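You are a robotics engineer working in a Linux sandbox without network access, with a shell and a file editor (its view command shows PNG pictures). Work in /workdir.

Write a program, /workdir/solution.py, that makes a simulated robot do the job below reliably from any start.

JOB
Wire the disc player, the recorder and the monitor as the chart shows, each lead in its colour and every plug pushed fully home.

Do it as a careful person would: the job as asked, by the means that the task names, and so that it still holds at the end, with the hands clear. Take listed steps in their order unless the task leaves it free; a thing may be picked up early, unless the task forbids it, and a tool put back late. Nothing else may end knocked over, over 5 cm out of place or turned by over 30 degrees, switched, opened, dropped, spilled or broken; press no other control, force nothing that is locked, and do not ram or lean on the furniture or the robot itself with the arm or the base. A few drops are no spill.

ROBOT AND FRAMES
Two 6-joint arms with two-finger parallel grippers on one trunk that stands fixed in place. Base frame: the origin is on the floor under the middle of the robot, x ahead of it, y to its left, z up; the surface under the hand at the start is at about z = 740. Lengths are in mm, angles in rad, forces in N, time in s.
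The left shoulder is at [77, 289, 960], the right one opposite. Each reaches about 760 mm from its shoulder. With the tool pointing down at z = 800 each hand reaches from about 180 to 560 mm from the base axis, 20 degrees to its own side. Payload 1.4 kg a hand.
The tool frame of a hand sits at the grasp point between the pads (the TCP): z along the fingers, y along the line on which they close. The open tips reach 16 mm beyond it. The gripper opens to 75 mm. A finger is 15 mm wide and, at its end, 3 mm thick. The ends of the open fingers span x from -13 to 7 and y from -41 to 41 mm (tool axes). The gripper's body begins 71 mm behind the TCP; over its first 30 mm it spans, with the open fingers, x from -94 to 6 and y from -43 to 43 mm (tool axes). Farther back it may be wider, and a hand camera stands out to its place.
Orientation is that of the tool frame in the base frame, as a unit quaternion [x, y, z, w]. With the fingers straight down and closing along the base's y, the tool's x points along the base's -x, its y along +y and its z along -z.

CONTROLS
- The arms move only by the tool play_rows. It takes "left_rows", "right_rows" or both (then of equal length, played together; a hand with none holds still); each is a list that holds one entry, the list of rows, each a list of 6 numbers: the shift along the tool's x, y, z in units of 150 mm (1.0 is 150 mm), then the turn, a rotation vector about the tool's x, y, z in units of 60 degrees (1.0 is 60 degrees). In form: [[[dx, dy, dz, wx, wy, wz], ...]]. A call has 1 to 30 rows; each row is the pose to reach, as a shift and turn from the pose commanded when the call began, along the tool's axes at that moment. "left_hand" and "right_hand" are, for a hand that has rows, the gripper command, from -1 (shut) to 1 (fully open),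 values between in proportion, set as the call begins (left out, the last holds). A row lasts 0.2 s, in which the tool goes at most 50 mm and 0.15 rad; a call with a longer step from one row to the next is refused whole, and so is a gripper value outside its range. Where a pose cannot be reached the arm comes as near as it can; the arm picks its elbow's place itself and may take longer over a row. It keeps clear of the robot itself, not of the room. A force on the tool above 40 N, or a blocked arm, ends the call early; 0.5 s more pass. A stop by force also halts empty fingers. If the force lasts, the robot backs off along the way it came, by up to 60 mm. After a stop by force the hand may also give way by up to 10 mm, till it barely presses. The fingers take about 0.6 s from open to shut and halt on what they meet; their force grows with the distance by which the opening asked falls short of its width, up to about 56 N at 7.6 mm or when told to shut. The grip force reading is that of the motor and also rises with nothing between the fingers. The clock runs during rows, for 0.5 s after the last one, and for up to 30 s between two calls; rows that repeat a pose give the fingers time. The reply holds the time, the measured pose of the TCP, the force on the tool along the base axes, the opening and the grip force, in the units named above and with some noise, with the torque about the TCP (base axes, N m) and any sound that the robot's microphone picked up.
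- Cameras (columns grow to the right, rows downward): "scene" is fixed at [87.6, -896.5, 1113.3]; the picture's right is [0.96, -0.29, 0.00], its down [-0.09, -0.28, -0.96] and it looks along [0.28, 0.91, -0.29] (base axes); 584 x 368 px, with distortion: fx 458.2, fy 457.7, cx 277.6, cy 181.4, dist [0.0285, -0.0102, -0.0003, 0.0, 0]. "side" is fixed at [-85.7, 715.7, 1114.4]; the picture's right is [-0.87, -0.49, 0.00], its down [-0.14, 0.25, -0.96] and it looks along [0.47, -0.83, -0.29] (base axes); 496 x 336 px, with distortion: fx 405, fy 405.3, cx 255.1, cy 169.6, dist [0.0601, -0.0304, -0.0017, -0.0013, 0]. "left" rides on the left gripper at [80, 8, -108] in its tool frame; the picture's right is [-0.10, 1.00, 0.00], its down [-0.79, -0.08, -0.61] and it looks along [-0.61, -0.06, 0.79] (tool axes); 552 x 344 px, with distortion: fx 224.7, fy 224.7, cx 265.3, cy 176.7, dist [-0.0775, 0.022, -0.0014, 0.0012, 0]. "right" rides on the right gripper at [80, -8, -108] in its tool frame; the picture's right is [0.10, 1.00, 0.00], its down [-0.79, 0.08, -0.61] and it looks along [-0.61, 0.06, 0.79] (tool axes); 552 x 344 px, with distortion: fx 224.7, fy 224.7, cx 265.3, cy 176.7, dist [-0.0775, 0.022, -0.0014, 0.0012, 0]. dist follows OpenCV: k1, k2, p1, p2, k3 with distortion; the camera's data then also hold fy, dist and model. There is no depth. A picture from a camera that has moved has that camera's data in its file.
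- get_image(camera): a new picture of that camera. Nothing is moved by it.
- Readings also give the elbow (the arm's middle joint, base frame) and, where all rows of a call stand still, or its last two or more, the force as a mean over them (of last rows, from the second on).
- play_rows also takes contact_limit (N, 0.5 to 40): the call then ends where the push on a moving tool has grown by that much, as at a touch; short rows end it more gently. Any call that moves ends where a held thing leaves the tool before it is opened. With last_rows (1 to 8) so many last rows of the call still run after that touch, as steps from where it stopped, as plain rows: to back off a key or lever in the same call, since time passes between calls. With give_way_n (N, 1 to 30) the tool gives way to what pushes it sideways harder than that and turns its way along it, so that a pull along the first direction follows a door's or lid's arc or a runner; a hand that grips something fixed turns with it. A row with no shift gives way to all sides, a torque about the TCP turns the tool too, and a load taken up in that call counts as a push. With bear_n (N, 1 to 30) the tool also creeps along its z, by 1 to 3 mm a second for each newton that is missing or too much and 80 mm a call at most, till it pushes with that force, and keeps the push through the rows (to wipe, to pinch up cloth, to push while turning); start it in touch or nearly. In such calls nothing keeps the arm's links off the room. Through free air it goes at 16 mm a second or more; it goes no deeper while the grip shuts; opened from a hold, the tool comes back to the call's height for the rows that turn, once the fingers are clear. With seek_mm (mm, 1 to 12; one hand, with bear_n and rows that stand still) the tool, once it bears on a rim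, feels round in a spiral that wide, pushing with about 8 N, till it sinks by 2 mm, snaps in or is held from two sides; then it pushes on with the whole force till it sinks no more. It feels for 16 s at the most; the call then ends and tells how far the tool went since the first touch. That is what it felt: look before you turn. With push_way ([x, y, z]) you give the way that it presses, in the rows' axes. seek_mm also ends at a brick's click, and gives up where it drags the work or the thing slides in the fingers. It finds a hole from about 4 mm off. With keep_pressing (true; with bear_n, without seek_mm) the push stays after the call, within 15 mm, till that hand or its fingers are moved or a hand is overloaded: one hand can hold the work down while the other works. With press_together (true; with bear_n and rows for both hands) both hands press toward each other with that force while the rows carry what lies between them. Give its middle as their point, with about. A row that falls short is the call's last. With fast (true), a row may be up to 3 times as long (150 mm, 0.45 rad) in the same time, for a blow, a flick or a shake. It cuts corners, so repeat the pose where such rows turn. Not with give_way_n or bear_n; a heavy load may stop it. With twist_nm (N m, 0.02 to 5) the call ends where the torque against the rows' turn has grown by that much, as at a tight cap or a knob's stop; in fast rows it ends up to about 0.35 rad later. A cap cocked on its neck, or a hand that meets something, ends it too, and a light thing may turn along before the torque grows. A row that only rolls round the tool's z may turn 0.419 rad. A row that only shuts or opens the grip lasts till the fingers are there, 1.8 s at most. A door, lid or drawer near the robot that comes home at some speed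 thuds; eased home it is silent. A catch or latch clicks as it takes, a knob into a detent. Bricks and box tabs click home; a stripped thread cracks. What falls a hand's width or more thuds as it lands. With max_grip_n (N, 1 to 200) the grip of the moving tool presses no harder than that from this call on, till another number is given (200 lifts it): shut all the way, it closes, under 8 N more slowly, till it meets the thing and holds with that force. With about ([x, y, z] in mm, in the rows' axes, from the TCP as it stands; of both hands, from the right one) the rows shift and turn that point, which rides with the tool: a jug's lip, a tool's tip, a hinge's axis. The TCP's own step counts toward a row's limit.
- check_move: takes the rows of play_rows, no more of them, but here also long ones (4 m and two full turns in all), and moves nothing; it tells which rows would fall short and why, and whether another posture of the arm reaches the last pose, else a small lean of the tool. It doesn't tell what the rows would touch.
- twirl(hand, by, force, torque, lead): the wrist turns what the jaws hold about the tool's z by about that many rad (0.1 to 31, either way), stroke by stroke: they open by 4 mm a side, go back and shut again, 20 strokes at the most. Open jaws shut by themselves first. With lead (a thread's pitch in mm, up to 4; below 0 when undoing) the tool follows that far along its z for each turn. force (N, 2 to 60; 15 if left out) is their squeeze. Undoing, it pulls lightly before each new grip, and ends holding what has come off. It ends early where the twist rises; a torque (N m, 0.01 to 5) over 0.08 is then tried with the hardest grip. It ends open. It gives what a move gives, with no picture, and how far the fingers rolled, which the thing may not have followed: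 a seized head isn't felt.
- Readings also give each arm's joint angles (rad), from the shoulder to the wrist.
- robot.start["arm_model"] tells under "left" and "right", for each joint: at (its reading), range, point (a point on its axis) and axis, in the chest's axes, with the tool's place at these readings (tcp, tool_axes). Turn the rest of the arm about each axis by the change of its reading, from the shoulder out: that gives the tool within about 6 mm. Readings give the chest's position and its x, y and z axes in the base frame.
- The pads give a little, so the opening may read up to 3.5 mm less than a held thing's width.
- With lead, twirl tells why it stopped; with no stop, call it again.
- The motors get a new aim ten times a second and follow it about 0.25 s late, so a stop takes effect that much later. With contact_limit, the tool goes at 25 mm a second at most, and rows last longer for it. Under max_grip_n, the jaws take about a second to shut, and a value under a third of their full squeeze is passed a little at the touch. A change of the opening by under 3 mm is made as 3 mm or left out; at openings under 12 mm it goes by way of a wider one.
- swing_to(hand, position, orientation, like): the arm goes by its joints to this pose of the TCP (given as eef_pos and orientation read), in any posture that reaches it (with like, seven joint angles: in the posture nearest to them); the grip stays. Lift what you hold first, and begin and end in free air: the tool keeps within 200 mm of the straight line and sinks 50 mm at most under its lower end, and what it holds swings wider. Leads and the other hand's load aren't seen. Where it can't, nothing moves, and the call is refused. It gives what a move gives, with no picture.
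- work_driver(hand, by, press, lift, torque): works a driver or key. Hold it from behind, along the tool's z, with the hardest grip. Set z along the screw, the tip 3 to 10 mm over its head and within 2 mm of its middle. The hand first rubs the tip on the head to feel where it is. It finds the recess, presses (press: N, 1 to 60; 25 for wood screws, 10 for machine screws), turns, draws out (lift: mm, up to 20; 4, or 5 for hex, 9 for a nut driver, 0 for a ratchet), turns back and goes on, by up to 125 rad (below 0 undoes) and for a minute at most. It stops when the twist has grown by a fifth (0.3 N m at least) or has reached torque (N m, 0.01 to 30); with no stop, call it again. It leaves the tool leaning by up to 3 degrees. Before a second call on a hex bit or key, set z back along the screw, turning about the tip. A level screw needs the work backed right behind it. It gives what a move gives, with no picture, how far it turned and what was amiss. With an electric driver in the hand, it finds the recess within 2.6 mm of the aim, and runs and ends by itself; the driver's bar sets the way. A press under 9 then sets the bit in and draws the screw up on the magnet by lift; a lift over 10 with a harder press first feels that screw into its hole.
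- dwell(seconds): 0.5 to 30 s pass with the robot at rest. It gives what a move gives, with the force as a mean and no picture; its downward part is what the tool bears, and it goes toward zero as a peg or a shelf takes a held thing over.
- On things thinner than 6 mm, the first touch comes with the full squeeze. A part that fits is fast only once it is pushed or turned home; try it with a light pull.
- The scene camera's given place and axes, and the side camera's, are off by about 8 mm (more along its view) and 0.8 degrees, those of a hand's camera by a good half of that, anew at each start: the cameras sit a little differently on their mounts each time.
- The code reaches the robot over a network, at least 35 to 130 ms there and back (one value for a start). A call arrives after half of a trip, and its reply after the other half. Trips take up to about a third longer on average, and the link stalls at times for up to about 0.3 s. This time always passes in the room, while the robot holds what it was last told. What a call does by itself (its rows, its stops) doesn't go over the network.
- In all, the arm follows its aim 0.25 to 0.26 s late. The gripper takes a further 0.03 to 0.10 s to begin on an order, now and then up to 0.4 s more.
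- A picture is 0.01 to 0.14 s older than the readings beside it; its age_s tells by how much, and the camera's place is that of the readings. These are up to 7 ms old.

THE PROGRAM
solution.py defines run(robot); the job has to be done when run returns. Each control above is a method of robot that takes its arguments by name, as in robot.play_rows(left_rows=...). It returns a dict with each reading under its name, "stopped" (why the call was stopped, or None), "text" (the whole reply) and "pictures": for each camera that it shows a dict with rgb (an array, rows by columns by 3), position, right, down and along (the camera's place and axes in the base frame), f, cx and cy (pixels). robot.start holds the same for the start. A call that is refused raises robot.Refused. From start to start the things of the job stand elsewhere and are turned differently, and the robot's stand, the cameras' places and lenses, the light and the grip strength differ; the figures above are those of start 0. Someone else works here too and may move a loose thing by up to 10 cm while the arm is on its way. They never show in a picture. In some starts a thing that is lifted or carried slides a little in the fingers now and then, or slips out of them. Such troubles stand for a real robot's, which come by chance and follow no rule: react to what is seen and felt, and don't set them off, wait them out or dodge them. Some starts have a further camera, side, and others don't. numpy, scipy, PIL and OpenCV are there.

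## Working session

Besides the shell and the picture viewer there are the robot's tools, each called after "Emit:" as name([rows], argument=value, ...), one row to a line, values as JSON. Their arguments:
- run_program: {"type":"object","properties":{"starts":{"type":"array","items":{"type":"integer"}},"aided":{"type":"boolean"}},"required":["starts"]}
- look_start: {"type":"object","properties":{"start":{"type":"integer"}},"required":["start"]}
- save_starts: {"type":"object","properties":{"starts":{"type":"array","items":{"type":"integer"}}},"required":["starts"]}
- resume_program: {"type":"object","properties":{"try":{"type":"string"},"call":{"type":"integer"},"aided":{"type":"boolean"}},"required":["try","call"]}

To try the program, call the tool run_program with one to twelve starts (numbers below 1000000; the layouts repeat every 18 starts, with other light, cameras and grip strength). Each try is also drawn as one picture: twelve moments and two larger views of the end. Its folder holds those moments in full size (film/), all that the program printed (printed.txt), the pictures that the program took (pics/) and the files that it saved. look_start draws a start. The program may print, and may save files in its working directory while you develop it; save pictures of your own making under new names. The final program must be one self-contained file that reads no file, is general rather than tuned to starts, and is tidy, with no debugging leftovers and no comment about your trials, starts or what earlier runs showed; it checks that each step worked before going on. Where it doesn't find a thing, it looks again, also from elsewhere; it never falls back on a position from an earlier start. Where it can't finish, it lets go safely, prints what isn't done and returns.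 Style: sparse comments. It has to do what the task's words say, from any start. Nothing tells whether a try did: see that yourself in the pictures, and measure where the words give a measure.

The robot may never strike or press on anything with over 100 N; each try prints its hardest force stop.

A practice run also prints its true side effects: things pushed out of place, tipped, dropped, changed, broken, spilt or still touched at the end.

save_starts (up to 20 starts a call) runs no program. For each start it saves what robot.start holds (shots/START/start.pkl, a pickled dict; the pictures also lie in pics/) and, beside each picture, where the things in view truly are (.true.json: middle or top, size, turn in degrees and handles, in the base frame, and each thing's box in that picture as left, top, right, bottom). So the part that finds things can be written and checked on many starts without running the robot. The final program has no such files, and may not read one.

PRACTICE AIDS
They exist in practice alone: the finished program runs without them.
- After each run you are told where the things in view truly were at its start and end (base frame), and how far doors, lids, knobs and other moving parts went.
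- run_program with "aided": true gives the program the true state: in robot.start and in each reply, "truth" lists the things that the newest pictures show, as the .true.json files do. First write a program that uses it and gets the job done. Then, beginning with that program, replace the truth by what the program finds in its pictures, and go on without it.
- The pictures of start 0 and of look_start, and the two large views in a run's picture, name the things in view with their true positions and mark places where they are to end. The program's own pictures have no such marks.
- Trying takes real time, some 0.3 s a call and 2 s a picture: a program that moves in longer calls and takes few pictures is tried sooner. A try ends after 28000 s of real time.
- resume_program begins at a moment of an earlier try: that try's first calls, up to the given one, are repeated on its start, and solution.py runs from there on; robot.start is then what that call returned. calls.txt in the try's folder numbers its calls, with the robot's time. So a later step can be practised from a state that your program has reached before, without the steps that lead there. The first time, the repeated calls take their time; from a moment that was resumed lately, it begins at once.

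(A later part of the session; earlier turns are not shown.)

```bash
cd /workdir; cat w/job.py
```

```text
from plugs import *
import copy
from scipy.optimize import linear_sum_assignment

# ---------------------------------------------------------------- the job

CHART = [('red', (0, 'RIGHT OUT'), (1, 'RIGHT IN')),
         ('white', (1, 'AUDIO OUT'), (2, 'AUDIO IN')),
         ('white', (0, 'LEFT OUT'), (1, 'LEFT IN')),
         ('yellow', (0, 'VIDEO OUT'), (1, 'VIDEO IN')),
         ('black', (1, 'ANT OUT'), (2, 'ANT IN')),
         ('yellow', (1, 'VIDEO OUT'), (2, 'VIDEO IN'))]
PITCH = np.radians(28)
OPEN = 26.
GIVE = .33
GRIP = np.array([.85, 0, 11.45])
AXIS = tool_axes(0, PITCH)[0]


class Failed(Exception):
    pass


class Lead:
    def __init__(self, colour, *sockets):
        self.colour, self.sockets = colour, sockets
        self.open = list(sockets)
        self.plugs = []


def merged(plugs):
    """One entry for each plug from several pictures, the best seen first."""
    out = []
    for plug in sorted(plugs, key=lambda p: -p.worth):
        same = [p for p in out if p.colour == plug.colour and np.linalg.norm(p.centre - plug.centre) < 20]
        if same:
            same[0].worth += plug.worth
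        else:
            out.append(plug)
    return sorted(out, key=lambda p: -p.worth)


class Job:
    def __init__(self, robot):
        self.robot, self.world = robot, World()
        self.arms = [Arm(robot, side) for side in ('left', 'right')]
        self.leads = [Lead(*link) for link in CHART]
        for arm in self.arms:
            view = View(robot.start['pictures'][arm.side])
            arm.mount, _ = fit_mount([(view, arm.width)], arm.told_mount(view, *arm.home))

    def note(self, *words):
        pass

    # ------------------------------------------------------------ seeing and moving

    def look(self, arm, world=None, **options):
        view = View(self.robot.get_image(camera=arm.side)['pictures'][arm.side])
        p, R = arm.told_mount(view, *arm.chain(arm.q)[:2])
        R = view.R @ R.T
        arm.note(arm.solve(view.p - R @ p, R, arm.q))
        view.free = finger_mask(view, arm.mount, arm.width)
        (world or self.world).observe(arm, view, **options)
        return view

    def joints(self, arm, p, R, q=None):
        return arm.solve(p, R, arm.q if q is None else q, lambda q: self.world.tool(arm, q))

    def move(self, arm, poses, opening=None, step=36., **options):
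        """Go straight through the true poses, slowing down at the end."""
        poses = [self.world.tool(arm)] + poses
        turns = [turn_of(a[1].T @ b[1]) for a, b in zip(poses, poses[1:])]
        ends = np.cumsum([0] + [max(np.linalg.norm(b[0] - a[0]), 330 * np.linalg.norm(w), 1e-3)
                                for a, b, w in zip(poses, poses[1:], turns)])
        path, q, s = [], arm.q, 0.
        while s < ends[-1]:
            k = np.searchsorted(ends, s, 'right') - 1
            s = min(s + np.clip(.65 * (ends[-1] - s), 2.5, step), ends[k + 1])
            t = (s - ends[k]) / (ends[k + 1] - ends[k])
            q = self.joints(arm, poses[k][0] + t * (poses[k + 1][0] - poses[k][0]), poses[k][1] @ turn(turns[k] * t), q)
            path.append(q)
        return arm.follow(path, opening, **options)

    def travel(self, arm, p, R, opening=None, height=110., **options):
        """Up, across in front of the devices, and down to the pose."""
        self.make_room(arm, p)
        p0, R0 = self.world.tool(arm)
        p, z = np.array(p, float), self.world.table + height
        a, b = p0 + UP * max(z - p0[2], 0), p + UP * max(z - p[2], 0)
        poses = [(a, R0)]
        n = int(np.linalg.norm(b - a) / 40) + 1
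        for t in np.arange(1, n + 1) / n:
            spot = a + (b - a) * t
            if t < 1 and all(self.world.known):
                spot[0] -= max(60 - self.world.clearance(spot + np.outer([-45, 0, 45], [0, 1, 0])).min(), 0)
            poses.append((spot, R0 @ turn(turn_of(R0.T @ R) * t)))
        return self.move(arm, poses + [(p, R)], opening, **options)

    def make_room(self, arm, p):
        other = self.arms[arm is self.arms[0]]
        if other.sign * (self.world.tool(other)[0][1] - p[1]) < 330:
            self.park(other)

    def park(self, arm):
        if abs(self.world.tool(arm)[0] - [290, 400 * arm.sign, 930]).max() > 40:
            self.travel(arm, [290, 400 * arm.sign, 930], tool_axes(0, 0), 0)

    def survey(self):
        """Find the three panels, and with them the errors of both arms."""
        for arm in self.arms:
            for spot, yaw, pitch, opening in (([320, 40, 870], 0, 25, 75), ([330, 230, 860], 10, 25, 0),
                                              ([310, 400, 900], 0, 12, 75)):
                self.travel(arm, np.array(spot) * [1, arm.sign, 1], tool_axes(*np.radians([yaw * arm.sign, pitch])),
                            opening, rest=2)
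                self.look(arm, search=True)
        if not all(self.world.known):
            raise Failed('a device was not found')

    def sight(self, colours, ys):
        """The plugs seen from above the table at these y."""
        found = []
        for y in ys:
            arm = self.arms[int(y < 0)]
            self.travel(arm, [300, y, 920], tool_axes(0, 0), 0, rest=2)
            found += lying_plugs(self.look(arm), self.world, colours)
        return merged(found)

    def find_leads(self):
        found = self.sight(COLOURS, (-400, -250, -90, 90, 250, 400))
        self.note('found', found)
        for colour in COLOURS:
            leads = sorted((lead for lead in self.leads if lead.colour == colour), key=lambda lead: lead.sockets[0][0])
            plugs = sorted([p for p in found if p.colour == colour][:2 * len(leads)], key=lambda p: -p.centre[1])
            if len(plugs) < 2 * len(leads):
                raise Failed('the %s plugs were not found' % colour)
            for k, lead in enumerate(leads):
                lead.plugs = plugs[2 * k:2 * k + 2]

    def refind(self, lead, around):
        """Look again for the lead's loose plugs, telling them from those of its twin."""
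        twins = [p for other in self.leads if other is not lead and other.colour == lead.colour for p in other.plugs]
        found = []
        for offset in (0, 120, -120, 260, -260):
            found = merged(found + self.sight([lead.colour], [np.clip(around + offset, -450, 450)]))
            old = lead.plugs + twins
            cost = np.full((len(old), len(found) + len(old)), 120.)
            cost[:len(lead.plugs)] = 60
            for i, j in itertools.product(range(len(old)), range(len(found))):
                gap = np.linalg.norm(old[i].centre - found[j].centre)
                cost[i, j] = (min(.2 * gap, 35) if i < len(lead.plugs) else gap) + 20 / (1 + 2 * found[j].worth)
            picks = linear_sum_assignment(cost)[1]
            self.note('refind', found, picks)
            if (picks[:len(lead.plugs)] < len(found)).all():
                for plug, j in zip(old, picks):
                    if j < len(found):
                        plug.centre, plug.yaw = found[j].centre, found[j].yaw
                return
        raise Failed('a %s plug was not found' % lead.colour)

    # ------------------------------------------------------------ taking a plug

    def grasp_pose(self, plug, lift=0.):
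        R = tool_axes(plug.yaw, PITCH)
        return np.r_[plug.centre[:2], self.world.table + RADIUS + lift] - R @ GRIP, R

    def socket_pose(self, socket, tip, axis, depth, lift=0.):
        """The pose that sets the pin's tip so deep in the socket."""
        spot, way = self.world.socket(*socket)
        R = tool_axes(self.world.place(socket[0])[2], PITCH)
        R = turn(np.cross(R @ axis, way)) @ R
        return spot + way * depth + UP * lift - R @ tip, R

    def take(self, arm, plug):
        """Grip the plug with the fingertips on the table. Gives its centre in the tool frame."""
        for _ in range(3):
            self.travel(arm, *self.grasp_pose(plug, 45), OPEN, rest=2)
            view = self.look(arm)
            seen = (lying_plugs(view, self.world, [plug.colour], plug.centre, 22, plug.yaw)
                    or lying_plugs(view, self.world, [plug.colour], plug.centre, 60))
            self.note('seen', seen)
            if not seen:
                return None
            best = max(seen, key=lambda p: p.worth)
            there = np.linalg.norm(best.centre - plug.centre) < 15 and np.cos(best.yaw - plug.yaw) > .9
            plug.centre, plug.yaw = best.centre, best.yaw
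            if there or arm.reaches(*self.grasp_pose(plug)) < .05:
                break
        if not there:
            return None
        self.move(arm, [self.grasp_pose(plug, 14)], rest=2)
        seen = lying_plugs(self.look(arm), self.world, [plug.colour], plug.centre, 18, plug.yaw)
        self.note('seen', seen)
        if seen and seen[0].worth > .2:
            plug.centre, plug.yaw = seen[0].centre, seen[0].yaw
        self.move(arm, [self.grasp_pose(plug, -2.5)], step=6, learn=False)
        p, R = self.world.tool(arm)
        arm.send([arm.q] * 4, 0)
        self.look(arm)
        if not 8 < arm.width < 14:
            return None
        return GRIP + AXIS * (AXIS @ ((plug.centre - p) @ R - GRIP))

    def put_down(self, arm, plug, spot, yaw):
        plug.centre, plug.yaw = np.r_[spot, plug.centre[2]], yaw
        self.travel(arm, *self.grasp_pose(plug, 8), height=70.)
        self.move(arm, [self.grasp_pose(plug, -1)], step=5, learn=False)
        self.let_go(arm)

    def let_go(self, arm):
        arm.send([arm.q] * 3, OPEN)
        p, R = self.world.tool(arm)
        self.move(arm, [(p + UP * 20 - R @ AXIS * 3, R), (p + UP * 45 - R @ AXIS * 25, R)], rest=2)

    # ------------------------------------------------------------ plugging in

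    def offset(self, arm, socket, tip, world=None):
        """The pin's tip from the socket: depth, left, up."""
        world = world or self.world
        (p, R), (spot, way) = world.tool(arm), world.socket(*socket)
        return np.array([way, np.cross(UP, way), UP]) @ (p + R @ tip - spot)

    def seen_offset(self, arm, socket, tip):
        """The same from a picture, which holds when the arm bends or the device slides."""
        world = copy.deepcopy(self.world)
        world.loosen(socket[0], 8)
        self.look(arm, world, doubt=2)
        return self.offset(arm, socket, tip, world)

    def press(self, arm, socket, tip, axis, force):
        """Push along the socket with this force. Gives the depth by the joints' readings."""
        depth = self.offset(arm, socket, tip)[0] - GIVE * force
        q = self.joints(arm, *self.socket_pose(socket, tip, axis, depth + 4))
        way = np.sign(self.joints(arm, *self.socket_pose(socket, tip, axis, depth + 14), q) - q)
        load = arm.jacobian(q, tip)[:3].T @ self.world.socket(*socket)[1] * force / 1000 / STIFFNESS
        arm.send([q + arm.lead(q, way) + load] * 2)
        return self.offset(arm, socket, tip)[0] - GIVE * force

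    def relax(self, arm):
        arm.send([(arm.q + arm.order) / 2, arm.q, arm.q])

    def plug_in(self, arm, socket, colour, centre, axis):
        tip, home = centre + axis * TIP[colour], TIP[colour] - 18.5
        spot, way = self.world.socket(*socket)
        R = tool_axes(self.world.place(socket[0])[2], .1)
        self.travel(arm, spot - way * 75 + UP * 25 - R @ tip, R, height=85., rest=2)
        self.look(arm)
        for depth, lift in ((-25, 0), (-9, 0)):
            poses = [self.socket_pose(socket, tip, axis, -32, 15)] * (depth < -20)
            self.move(arm, poses + [self.socket_pose(socket, tip, axis, depth)], step=25 if poses else 8)
            self.look(arm)
            self.note('offset', self.offset(arm, socket, tip))
        self.move(arm, [self.socket_pose(socket, tip, axis, -4)], step=8)
        heard, felt, stall = False, None, None
        for force in np.r_[0, 2, 4, 6:27:1.5]:
            before, felt = felt, self.press(arm, socket, tip, axis, force)
            heard = 'snap' in arm.reply['text']
            self.note('push', force, round(felt, 1), arm.reply[arm.side + '_wrist_force'])
            if force == 6 or heard or (force > 6 and (felt - before > 1.5 or force > 25)):
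                seen = self.seen_offset(arm, socket, tip)
                stall = seen[0] if stall is None else stall
                self.note('    seen', seen, 'slid', round(felt - seen[0], 1))
                if heard or seen[0] > stall + 3.3 or felt - seen[0] > 5 or seen[0] < home - 11:
                    break
        if heard or seen[0] > stall + 3.3:
            self.press(arm, socket, tip, axis, force)
        self.relax(arm)
        self.world.loosen(socket[0], 3 + abs(felt - seen[0]))
        self.look(arm, doubt=2)
        self.note('RESULT', socket, 'heard' if heard else 'silent', 'force', force, 'stall %.1f' % stall, 'end', self.offset(arm, socket, tip), 'slid %.1f' % (felt - seen[0]))

    def choose(self, lead):
        """The next plug, its socket, and the arm for both; the plugs do not pass each other."""
        options = []
        for plug, socket, arm in itertools.product(lead.plugs, lead.open, self.arms):
            pose = self.socket_pose(socket, GRIP + AXIS * TIP[lead.colour], AXIS, 12)
            grasp, insert = arm.reaches(*self.grasp_pose(plug)), arm.reaches(*pose)
            cost = 3000 * (grasp < .1) + 1000 * (insert < .1) - 50 * min(grasp, insert, .7)
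            if len(lead.open) == 2:
                mate, = [p for p in lead.plugs if p is not plug]
                side = 1 if socket == lead.sockets[0] else -1
                cost += np.linalg.norm(mate.centre - pose[0])
                cost += 500 * (side * (plug.centre[1] - mate.centre[1]) < 0) + 400 * (side * (pose[0][1] - mate.centre[1]) < 45)
            options.append((cost, plug, socket, arm, insert >= .1))
        return min(options, key=lambda o: o[0])[1:]

    def wire(self, lead):
        for _ in range(6):
            if not lead.open:
                break
            ys = [p.centre[1] for p in lead.plugs] + [self.world.socket(*s)[0][1] for s in lead.sockets if s not in lead.open]
            self.refind(lead, np.mean(ys))
            plug, socket, arm, direct = self.choose(lead)
            self.note('next', plug, socket, arm.side, direct)
            centre = self.take(arm, plug)
            if centre is None:
                self.let_go(arm)
                continue
            self.note('held', centre, arm.width)
            if not direct:
                self.put_down(arm, plug, [370, -60 * arm.sign], 0)
                continue
            self.plug_in(arm, socket, lead.colour, centre, AXIS)
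            self.let_go(arm)
            self.look(arm)
            lead.open.remove(socket)
            lead.plugs.remove(plug)

    def work(self):
        self.survey()
        self.find_leads()
        for lead in self.leads:
            try:
                self.wire(lead)
            except Failed as why:
                print(why)
        self.sight([], (250, 100, -100, -250))
        for arm in self.arms:
            self.park(arm)
```

```bash
cd /workdir; cat w/ex.py; echo ------; cat w/t8.py; echo ------; cat w/t10.py; echo -----; cat w/show.py; echo ----; cat w/top.py; ls runs
```

```text
from dev import *
class X(Dev):
    def begin(s):
        k,s.sock,s.tip,s.axis=s.ctx;s.arm=s.arms[k];s.col=s.now;return s
    def order_for(s,force,down=0,roll=0,side=0,extra=4,depth=None,nod=0,leadk=1):
        arm,socket,tip,axis=s.arm,s.sock,s.tip,s.axis
        if depth is None: depth = s.offset(arm, socket, tip)[0] - GIVE * force
        def pose(d):
            p,R=s.socket_pose(socket,tip,axis,d);t=p+R@tip;w=s.world.socket(*socket)[1];R=turn(w*roll+np.cross(UP,w)*nod)@R;return t-R@tip,R
        q = s.joints(arm, *pose(depth + extra))
        way = np.sign(s.joints(arm, *pose(depth + 14), q) - q)
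        w=s.world.socket(*socket)[1]
        J=arm.jacobian(q, tip-axis*5)[:3]
        load = J.T @ (w * force-UP*down+np.cross(UP,w)*side) / 1000 / STIFFNESS
        return q + leadk*arm.lead(q, way) + load
    def report(s,tag,look=True):
        a=s.arm;t=''
        felt=s.offset(a,s.sock,s.tip);rep=a.reply
        if look:
            seen=s.seen_offset(a,s.sock,s.tip);p=s.world.tool(a)[0]
            T=[t for t in s.robot.last.get('truth',[]) if t['name']==s.col+' plug']
            t=min(T,key=lambda t:np.linalg.norm(t['centre']-p));t='seen %s truth %s yaw %s tilt %s z %s'%(seen,t['centre'],t['yaw']+90,t['tilt'],t['foot_top_z'])
        print(tag,'felt',felt,'F',rep[a.side+'_wrist_force'],'SNAP' if 'snap' in rep['text'] else '',rep['stopped'] or '',t)
------
from show import *
def loop(a,wa,b,wb,length=300,drop=25,n=25):
    t=np.linspace(0,1,n)[:,None];a=a-wa*40;b=b-wb*40
    for k in np.arange(20,260,2.):
        X=(1-t)**3*a+3*(1-t)**2*t*(a-wa*k)+3*(1-t)*t*t*(b-wb*k)+t**3*b
        out=np.minimum(((a+b)/2-X)@unit(wa+wb),1e9);X[:,2]-=drop*np.clip(out/out.max(),0,1)**1.6
        if np.linalg.norm(np.diff(X,axis=0),axis=1).sum()>length: break
    return X
if __name__=='__main__':
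  ims=[]
  for run,sel in (('013_start1',[-4,-3,-2,-1]),('013_start4',[-2,-1]),('013_start3',[58,59]),('012_start0',[-4,-1])):
    L=load(run)
    for i in sel:
        l=L[i];v=view_of(l);w=world_of(l);im=np.clip(v.rgb[...,::-1]*1.3,0,255).astype(np.uint8).copy()
        for col,s1,s2 in CHART:
            X=loop(*w.socket(*s1),*w.socket(*s2))
            for p in v.pixels(X): cv2.circle(im,(int(p[0]),int(p[1])),1,(0,255,0) if col!='white' else (255,0,255),-1)
        ims.append(cv2.resize(im[::-1,::-1][40:300,20:530],None,fx=1.25,fy=1.25))
  mont(ims,2,'a.png')
------
from show import *
import re
def tip_seen(v,mount,tip):
    sight=unit(tip-mount[0]);up=unit(AXIS-sight*(AXIS@sight));side=np.cross(up,sight)
    s=np.arange(-14,12,.25);X=tip+s[:,None,None]*up+np.linspace(-3,3,7)[:,None]*side
    t=cv2.remap(colour_maps(v)['table'].astype(np.float32),v.pixels(X,mount).astype(np.float32),None,cv2.INTER_LINEAR).mean(1)
    k=np.argmax([(t[i:i+10].mean()-t[i-16:i].mean()) for i in range(16,len(t)-10)])+16
    return s[k],t[k:k+10].mean()-t[k-16:k].mean()
for run in ('013_start1','013_start2','013_start3','013_start4'):
    L=load(run);txt=open('/workdir/runs/%s/dbg.txt'%run).read()
    H={int(a):np.array(b.split(),float) for a,b in re.findall(r'#(\d+)\] held \[(.*?)\]',txt)}
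    E=[(int(a),b,float(c),np.array(d.split(),float)) for a,b,c,d in re.findall(r"#(\d+)\] RESULT \(.*?\) (\w+) force \S+ stall (\S+) end \[(.*?)\]",txt)]
    for i,c in H.items():
        col=L[i]['lead'];tip=c+AXIS*TIP[col];e=[e for e in E if e[0]>i][0]
        print(run[-1],i,col[0],*['%5.1f q%.2f |'%tip_seen(view_of(L[j]),L[j]['mount'],tip) for j in (i,i+1)],'held %.1f'%((c-GRIP)@AXIS),e[1],e[2],e[3])
-----
import sys;sys.path.insert(0,'/workdir/w')
from dev import *
from mont import mont
import glob
def load(run):
    L=pickle.load(open(glob.glob('/workdir/runs/%s*/log.pkl'%run)[0],'rb'))
    for l in L:
        if l['pic']['rgb'].ndim<3: l['pic']['rgb']=cv2.imdecode(l['pic']['rgb'],1)
    return L
def view_of(l):
    v=View(l['pic']);v.p,v.R=l['pose'];v.free=finger_mask(v,l['mount'],l['width']);return v
def world_of(l):
    w=World();w.x=l['x'].copy();w.known=[True]*3;return w
NEAR=(156,90,416,290)
def show(run,sel,cols=3,crop=None,scale=1,out='/workdir/w/a.png',gain=1.2):
    L=load(run);ims=[]
    for i,l in enumerate(L):
        if not (sel(i,l) if callable(sel) else i in sel): continue
        im=l['pic']['rgb'][::-1,::-1,::-1]
        if crop: im=im[crop[1]:crop[3],crop[0]:crop[2]]
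        im=cv2.resize(np.clip(im*gain,0,255).astype(np.uint8),None,fx=scale,fy=scale,interpolation=cv2.INTER_CUBIC)
        cv2.putText(im,'%d %s %s'%(i,l['side'][0],l['tag']),(4,16),0,.55,(0,255,0),1);ims.append(im)
    mont(ims,cols,out)
----
import sys;sys.path.insert(0,'/workdir/w')
from plugs import *
from ortho import *
import glob
def logs(k): return pickle.load(open(glob.glob('/workdir/runs/0[01][90]_start%d/log.pkl'%k)[0],'rb'))
def mosaic(L,s=.62,views=None):
    Y,Xx=np.meshgrid(np.arange(620,-600,-1/s),np.arange(640,150,-1/s));X=np.stack([Xx,Y,0*Y+744],-1)
    best=np.zeros(Y.shape);im=np.zeros(Y.shape+(3,))
    for l in L:
        v=view_of(l);c,f=v.sample(X);D=X-v.p;r=np.linalg.norm(D,axis=-1);w=f*(f>.99)*(-D[...,2]/r)/r*((D@v.R[:,2])/r>.55)
        im[w>best]=c[w>best];best=np.maximum(best,w)
    return np.clip(im[...,::-1]*1.3,0,255).astype(np.uint8).copy()
if __name__=='__main__':
  for n,ks in enumerate((range(0,10),range(10,18))):
    out=[]
    for k in ks:
        L=logs(k);im=mosaic([L[i] for i in(2,3,6,7)],.72);w=World();w.x=L[-1]['x']
        for d in range(3):
            for lab,(u,col) in PANELS[d].sockets.items():
                p=w.socket(d,lab)[0];cv2.circle(im,(int((620-p[1])*.72),int((640-p[0])*.72)),5,INK[col][::-1],-1)
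        cv2.putText(im,str(k),(5,20),0,.7,(0,255,0),2);out.append(im)
    mont(out,2,'/workdir/w/%s.png'%'ab'[n])
002_start0
003_start0
004_start0
005_start0
006_start0
007_start0
008_start0
009_start1
009_start10
009_start11
009_start12
009_start2
009_start3
009_start4
009_start5
009_start6
009_start7
009_start8
009_start9
010_start0
010_start13
010_start14
010_start15
010_start16
010_start17
011_start0
012_start0
013_start1
013_start2
013_start3
013_start4
014_start2
015_start2
016_start2
017_start2
018_start2
019_start2
020_start4
021_start2
022_start2
023_start2
```

View /workdir/start0/pics/000_scene.png

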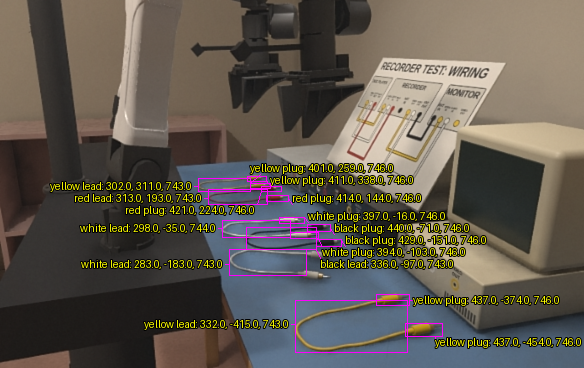

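```bash
cd /workdir/w; time python top.py; python -c "
import cv2
for n in 'ab': print(cv2.imread(n+'.png').shape)"
```

```text
(528, 1408, 3)
(1120, 1532, 3)Traceback (most recent call last):
  File "/workdir/w/top.py", line 17, in <module>
    L=logs(k);im=mosaic([L[i] for i in(2,3,6,7)],.72);w=World();w.x=L[-1]['x']
                         ~^^^
IndexError: list index out of range

real	0m1.158s
user	0m0.754s
sys	0m0.135s
```

```bash
cd /workdir/w; sed -i "s#0\[01\]\[90\]_start%d/log.pkl'%k)\[0\]#%s_start%d/log.pkl'%('009' if 0<k<13 else '010',k))[0]#" top.py; grep -n "def logs" top.py; time python top.py; python -c "
import cv2
for n in 'ab': print(cv2.imread(n+'.png').shape)"
```

```text
5:def logs(k): return pickle.load(open(glob.glob('/workdir/runs/%s_start%d/log.pkl'%('009' if 0<k<13 else '010',k))[0],'rb'))
(1765, 1758, 3)
(1412, 1758, 3)
real	0m2.731s
user	0m2.693s
sys	0m0.156s
```

View /workdir/w/a.png

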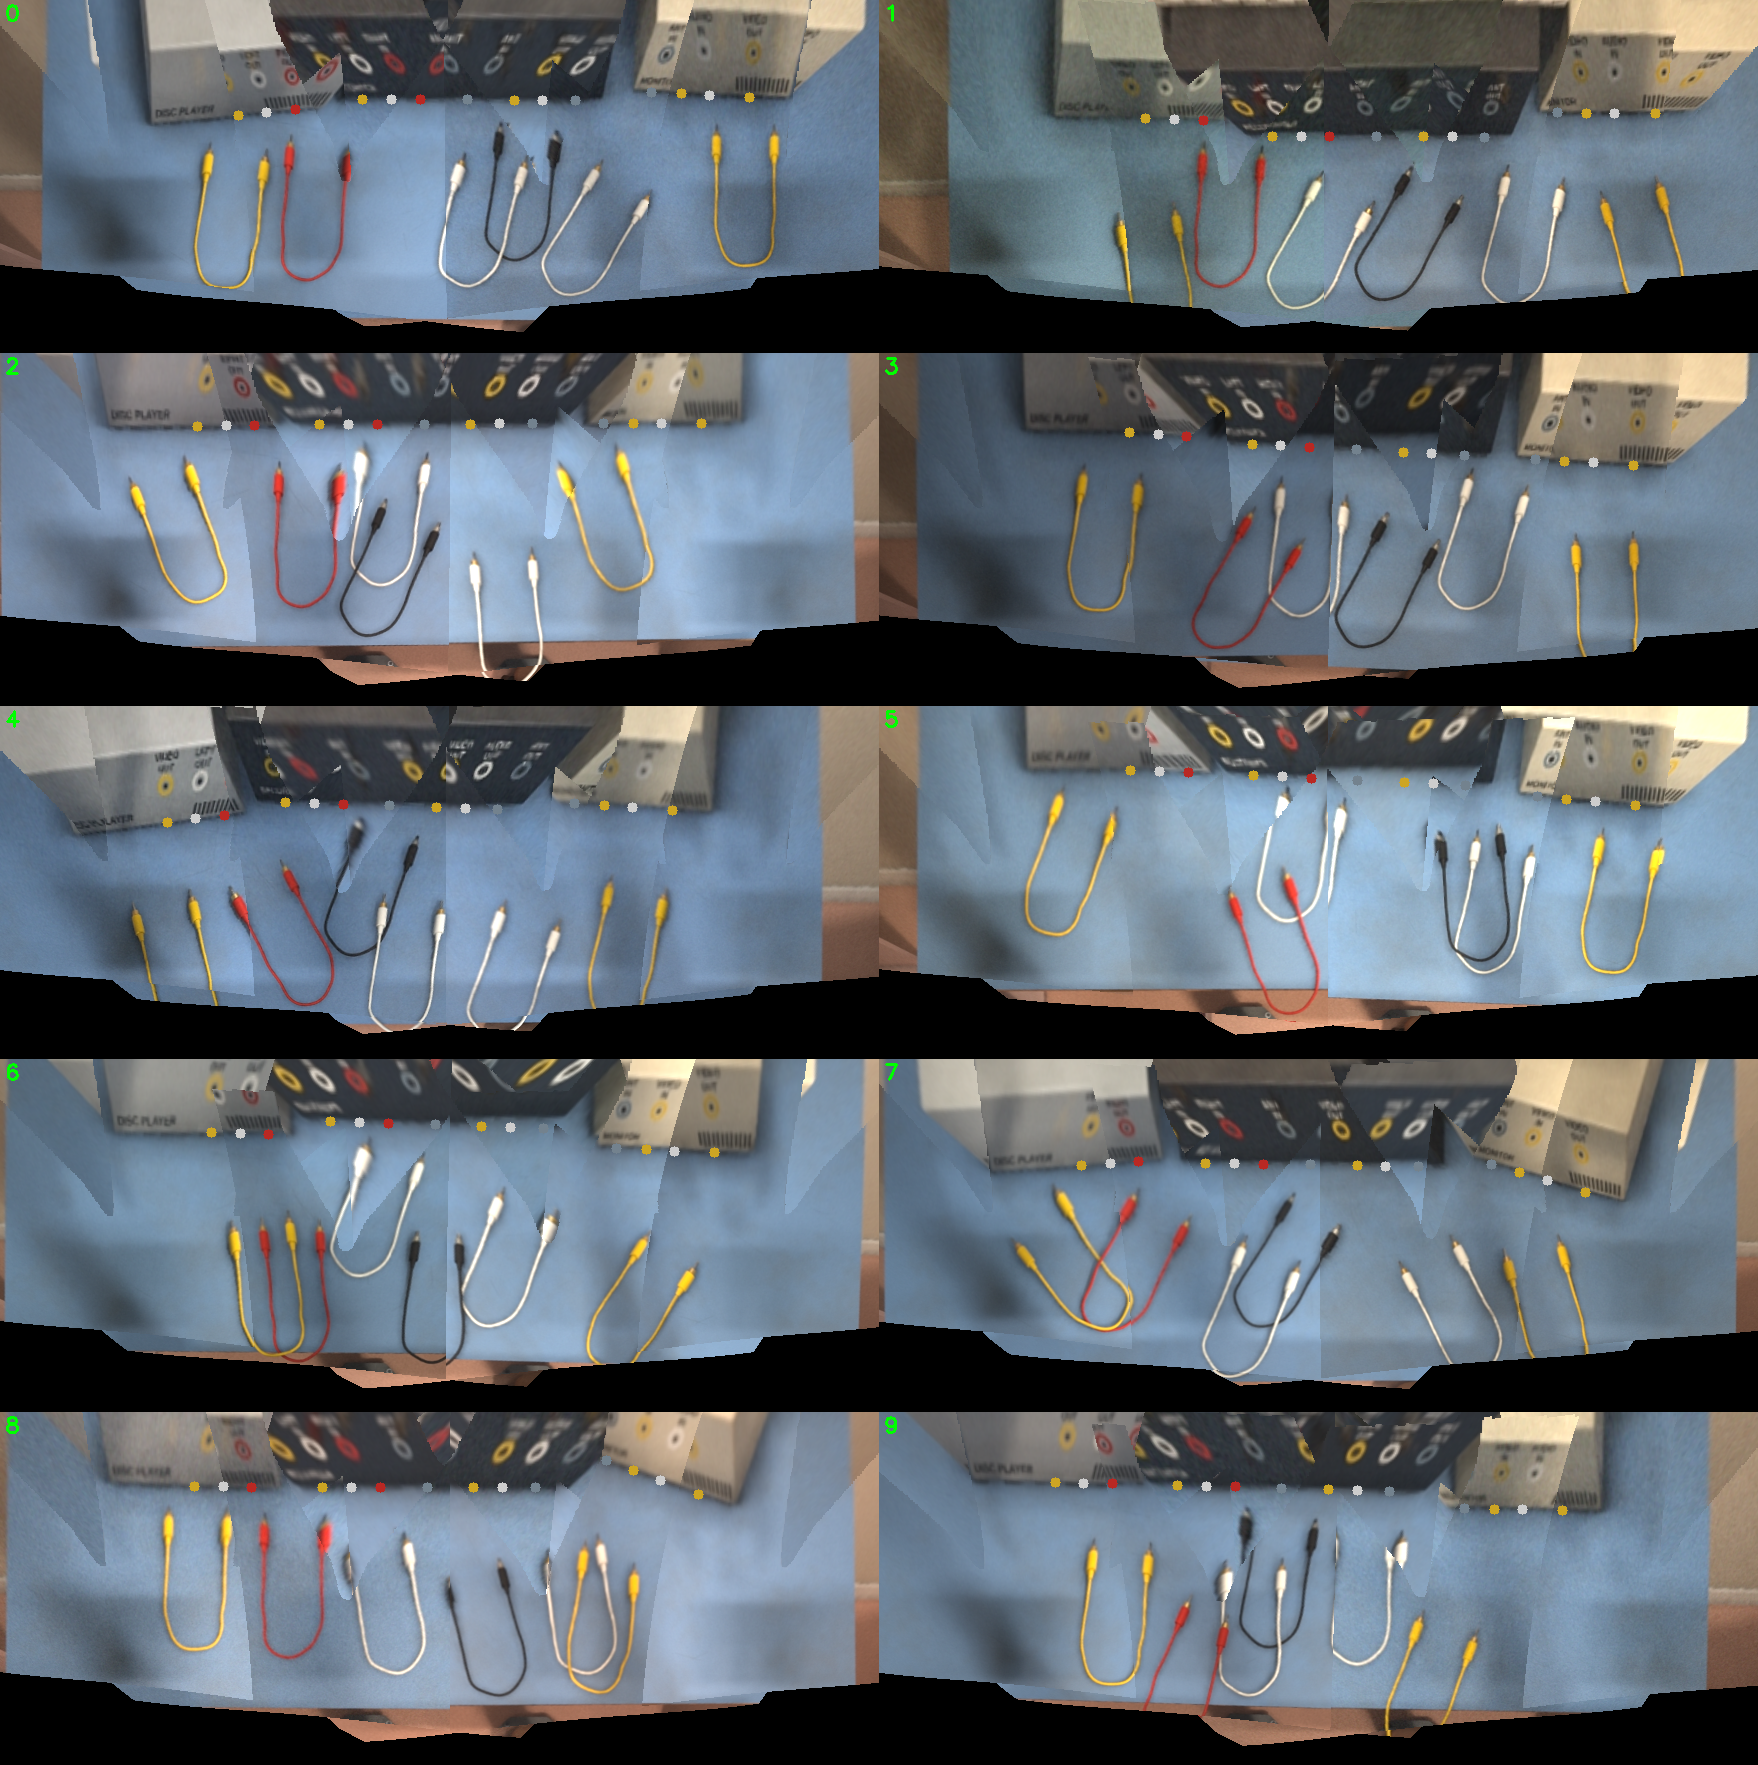

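View /workdir/w/b.png

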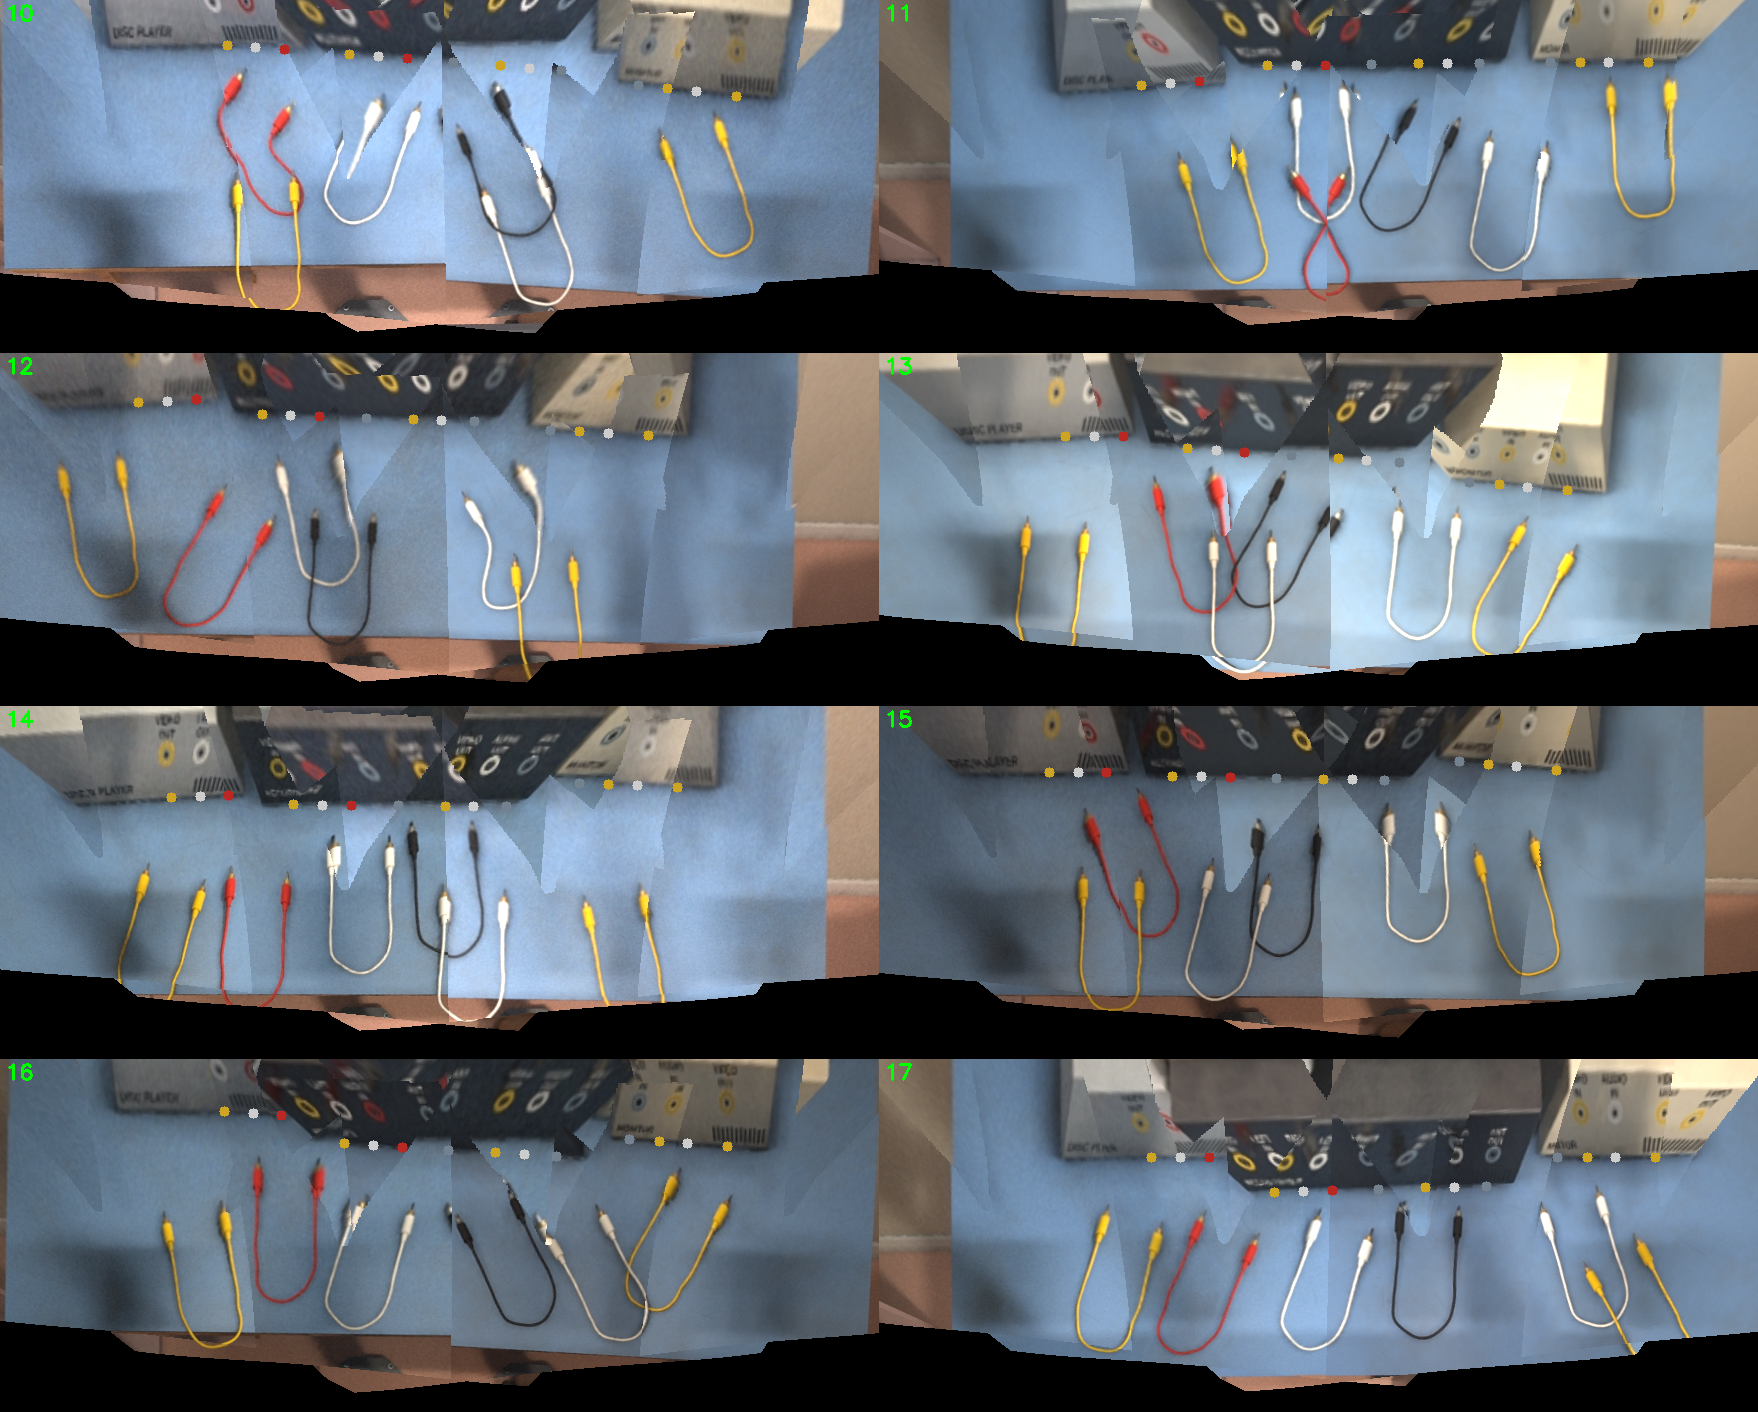

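```bash
cd /workdir/runs; for r in 019_start2 020_start4 021_start2 023_start2; do echo == $r; grep -v "^$" $r/printed.txt | cut -c1-150 | head -34; done; grep -h TEXT 013_start*/dbg.txt | sed 's/TEXT [0-9]*//' | sort | uniq -c | sort -rn | head
```

```text
== 019_start2
(8, 0) felt [9.4 0.5 1.4] F [-13.4, 0.4, 0.8]   
(10, 0) felt [11.   0.4  1.8] F [-16.3, 0.7, 0.4]   
(12, 0) felt [11.4  0.   2. ] F [-17.4, -0.1, 0.7]   
(14, 2) felt [13.   0.7  2.1] F [-19.6, 0.3, 2.9]   
(16, 4) felt [14.2  0.5  1.8] F [-21.1, -0.2, 4.3]   
(18, 6) felt [17.7  0.2  2.2] F [-23.3, 0.1, 5.8] SNAP  
(20, 8) felt [17.4  0.2  1.2] F [-23.4, 0.0, 7.8]   seen [13.7 -0.1 -0. ] truth [536.0, 260.0, 785.0] yaw 0.0 tilt 91 z [777.0, 792.0]
(22, 10) felt [17.9  1.2  1.5] F [-25.7, 0.4, 11.0]   seen [13.7 -0.1 -0.1] truth [536.0, 260.0, 785.0] yaw 0.0 tilt 91 z [777.0, 792.0]
(24, 12) felt [17.7  1.2  1. ] F [-26.9, -0.1, 12.2]   seen [13.7 -0.1 -0.1] truth [536.0, 260.0, 784.0] yaw 0.0 tilt 91 z [777.0, 792.0]
(26, 14) felt [19.   1.2  1.9] F [-26.7, 0.0, 13.3]   seen [13.7 -0.1 -0.1] truth [536.0, 260.0, 784.0] yaw 0.0 tilt 91 z [777.0, 792.0]
(28, 16) felt [18.7  1.2  0.9] F [-29.6, -0.5, 16.2]   seen [13.7 -0.1 -0.2] truth [536.0, 260.0, 784.0] yaw 0.0 tilt 91 z [777.0, 792.0]
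(30, 18) felt [18.9  1.3  1. ] F [-29.7, -0.8, 17.9]   seen [13.8 -0.1 -0.3] truth [536.0, 260.0, 784.0] yaw 0.0 tilt 92 z [777.0, 792.0]
relaxed felt [14.9  1.   0.4] F [1.6, -0.1, 3.0]   seen [13.7 -0.2 -0.5] truth [536.0, 260.0, 784.0] yaw 0.0 tilt 92 z [777.0, 792.0]
== 020_start4
CHECK every row is in reach
['time: 82.0', 'right_eef_pos: [423.6, 46.0, 796.5]', 'right_orientation: [0.215, 0.952, -0.073, 0.204]', 'right_wrist_force: [-0.1, -0.3, 1.7]', 'rig
CHECK every row is in reach
['time: 83.0', 'right_eef_pos: [423.6, 46.0, 796.4]', 'right_orientation: [0.215, 0.952, -0.074, 0.205]', 'right_wrist_force: [0.9, 0.1, 1.8]', 'right
[0.824 1.042 0.983 1.031 2.002 1.248] [ 0.002  0.023  0.018 -0.015  0.013  0.012] [ -2.873  -4.548 -15.152] [0.012 0.365 0.453]
CHECK every row is in reach
['time: 85.0', 'right_eef_pos: [422.6, 45.8, 765.1]', 'right_orientation: [0.215, 0.952, -0.077, 0.204]', 'right_wrist_force: [-0.1, -0.6, 2.6]', 'rig
[0.826 1.091 1.018 0.956 2.004 1.251] [ 0.003  0.012  0.03  -0.03   0.013  0.01 ] [ -2.663  -3.723 -12.687] [-0.258  0.224 -0.063]
CHECK every row is in reach
['time: 91.8', 'right_eef_pos: [288.6, -402.4, 934.7]', 'right_orientation: [-0.024, 1.0, 0.007, -0.011]', 'right_wrist_force: [-3.3, 2.6, -1.8]', 'ri
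CHECK every row is in reach
['time: 93.0', 'right_eef_pos: [288.5, -402.6, 934.8]', 'right_orientation: [-0.025, 1.0, 0.007, -0.011]', 'right_wrist_force: [-4.5, 2.8, -2.6]', 'ri
[-0.358  0.11   1.895  1.162  1.564 -0.408] [-0.004  0.014 -0.02   0.013  0.004 -0.013] [ 1.599 -2.849  1.423]
dict_keys(['stopped', 'text', 'taken', 'pictures']) taken
== 021_start2
tilted felt [ 9.  -0.1  0.1] F [-12.0, -0.2, 0.0]   seen [ 7.7 -0.1 -1. ] truth [530.0, 260.0, 787.0] yaw 0.0 tilt 86 z [778.0, 795.0]
(8, 0) felt [10.1 -0.  -0. ] F [-17.8, 0.4, 0.3]   
(10, 0) felt [10.9 -0.1  0.6] F [-15.4, 0.7, -0.1]   
(12, 0) felt [11.4  0.6  0.7] F [-16.7, -0.2, 1.7]   
(14, 2) felt [11.9  0.7  0.9] F [-19.9, -0.2, 2.0]   seen [ 7.8 -0.1 -1.4] truth [530.0, 260.0, 787.0] yaw 0.0 tilt 86 z [778.0, 795.0]
(16, 4) felt [11.8  0.7  0. ] F [-22.8, -0.8, 4.7]   
(18, 6) felt [12.2  0.7  0.2] F [-21.6, -0.2, 6.0]   seen [ 7.8 -0.1 -1.4] truth [530.0, 260.0, 787.0] yaw 0.0 tilt 86 z [778.0, 795.0]
(20, 8) felt [12.4  0.8  0. ] F [-24.6, -1.2, 7.9]   
(22, 10) felt [19.4  0.9 -0.8] F [-23.6, -1.2, 7.7] SNAP  seen [14.1 -0.1 -3. ] truth [536.0, 260.0, 785.0] yaw 0.0 tilt 90 z [778.0, 792.0]
relaxed felt [15.3  0.8 -2.4] F [2.9, -0.6, 1.7]   seen [14.1 -0.1 -3.1] truth [536.0, 260.0, 785.0] yaw 0.0 tilt 90 z [778.0, 792.0]
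== 023_start2
tilted felt [9.  0.4 0.4] F [-1.9, -0.4, 6.3]   seen [ 7.9 -0.1 -0. ] truth [530.0, 260.0, 784.0] yaw 0.0 tilt 93 z [775.0, 792.0]
(8, 0) felt [10.5  0.4  1.9] F [-7.6, 0.5, 4.4]   
(11, 0) felt [11.5  0.3  2.4] F [-7.7, 0.4, 2.4]   
(14, 2) felt [12.7  0.2  3. ] F [-10.2, -1.4, 4.3]   
(16, 4) felt [12.9  0.5  2.4] F [-13.2, -0.2, 6.8]   
(18, 6) felt [12.9  0.5  2.4] F [-15.5, 0.8, 8.8]   seen [ 8.6 -0.1  0.1] truth [531.0, 260.0, 784.0] yaw 0.0 tilt 94 z [775.0, 792.0]
(20, 8) felt [12.4  1.   1.9] F [-16.2, -0.4, 9.6]   
(22, 10) felt [12.5  1.   1.3] F [-17.4, -0.3, 13.0]   
(24, 12) felt [13.   1.   1.6] F [-18.9, -2.0, 14.5]   seen [ 8.6 -0.1  0.1] truth [531.0, 260.0, 784.0] yaw 0.0 tilt 94 z [775.0, 792.0]
(26, 14) felt [13.   1.   1.5] F [-20.8, -0.2, 14.9]   
(28, 16) felt [13.3  0.9  1.4] F [-22.2, -1.0, 16.5]   
(30, 18) felt [13.5  0.9  1.5] F [-24.3, -0.9, 19.2]   seen [ 8.6 -0.1  0.1] truth [531.0, 260.0, 784.0] yaw 0.0 tilt 94 z [775.0, 792.0]
relaxed felt [9.1 0.7 0.2] F [-0.5, -0.2, 3.1]   seen [ 8.6 -0.1  0. ] truth [531.0, 260.0, 784.0] yaw 0.0 tilt 94 z [775.0, 792.0]
tilted felt [9.5 0.3 0.1] F [-9.7, -0.2, 0.0]   seen [ 8.8 -0.1 -0.4] truth [531.0, 260.0, 786.0] yaw 0.0 tilt 88 z [778.0, 794.0]
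(8, 0) felt [11.3  0.   1.6] F [-15.6, -0.5, -0.6]   
(11, 0) felt [11.9  0.2  1.8] F [-20.2, -0.1, -0.9]   
(14, 2) felt [13.1  1.1  1.5] F [-22.1, 0.9, 1.3]   
(16, 4) felt [13.6  1.   1.2] F [-23.6, -0.5, 4.7]   
(18, 6) felt [14.8  0.9  2. ] F [-24.9, 0.1, 6.2]   seen [ 9.9 -0.1 -0.6] truth [532.0, 260.0, 786.0] yaw 0.0 tilt 87 z [778.0, 794.0]
(20, 8) felt [14.5  1.   1. ] F [-23.3, -0.8, 6.5]   
(22, 10) felt [19.4  0.6  1.5] F [-25.3, -0.3, 8.1] SNAP  
relaxed felt [15.3  0.4 -0.2] F [0.4, -1.4, 1.0]   seen [14.  -0.1 -1.5] truth [536.0, 260.0, 785.0] yaw 0.0 tilt 90 z [778.0, 792.0]
     27     None ['heard: snap']
      2     stopped in row 7 (right hand): the arm was blocked; the commanded pose is now the measured one ['stopped in row 7 (right hand): the arm was blocked; the commanded pose is now the measured one']
      1     stopped in row 8 (left hand): the arm was blocked; the commanded pose is now the measured one ['stopped in row 8 (left hand): the arm was blocked; the commanded pose is now the measured one']
      1     stopped in row 7 (left hand): the arm was blocked; the commanded pose is now the measured one ['stopped in row 7 (left hand): the arm was blocked; the commanded pose is now the measured one']
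      1     stopped in row 3 (left hand): the force on the tool passed its limit at 40 N (the readings are from after the stop); the commanded pose is now the measured one ['stopped in row 3 (left hand): the force on the tool passed its limit at 40 N (the readings are from after the stop); the commanded pose is now the measured one']
      1     stopped in row 2 (right hand): the arm was blocked; the commanded pose is now the measured one ['stopped in row 2 (right hand): the arm was blocked; the commanded pose is now the measured one']
      1     stopped in row 2 (left hand): the arm was blocked; the commanded pose is now the measured one ['stopped in row 2 (left hand): the arm was blocked; the commanded pose is now the measured one']
      1     stopped in row 19 (left hand): the force on the tool passed its limit at 40 N (the readings are from after the stop); the commanded pose is now the measured one ['stopped in row 19 (left hand): the force on the tool passed its limit at 40 N (the readings are from after the stop); the commanded pose is now the measured one']
      1     None ['heard: thud']
```

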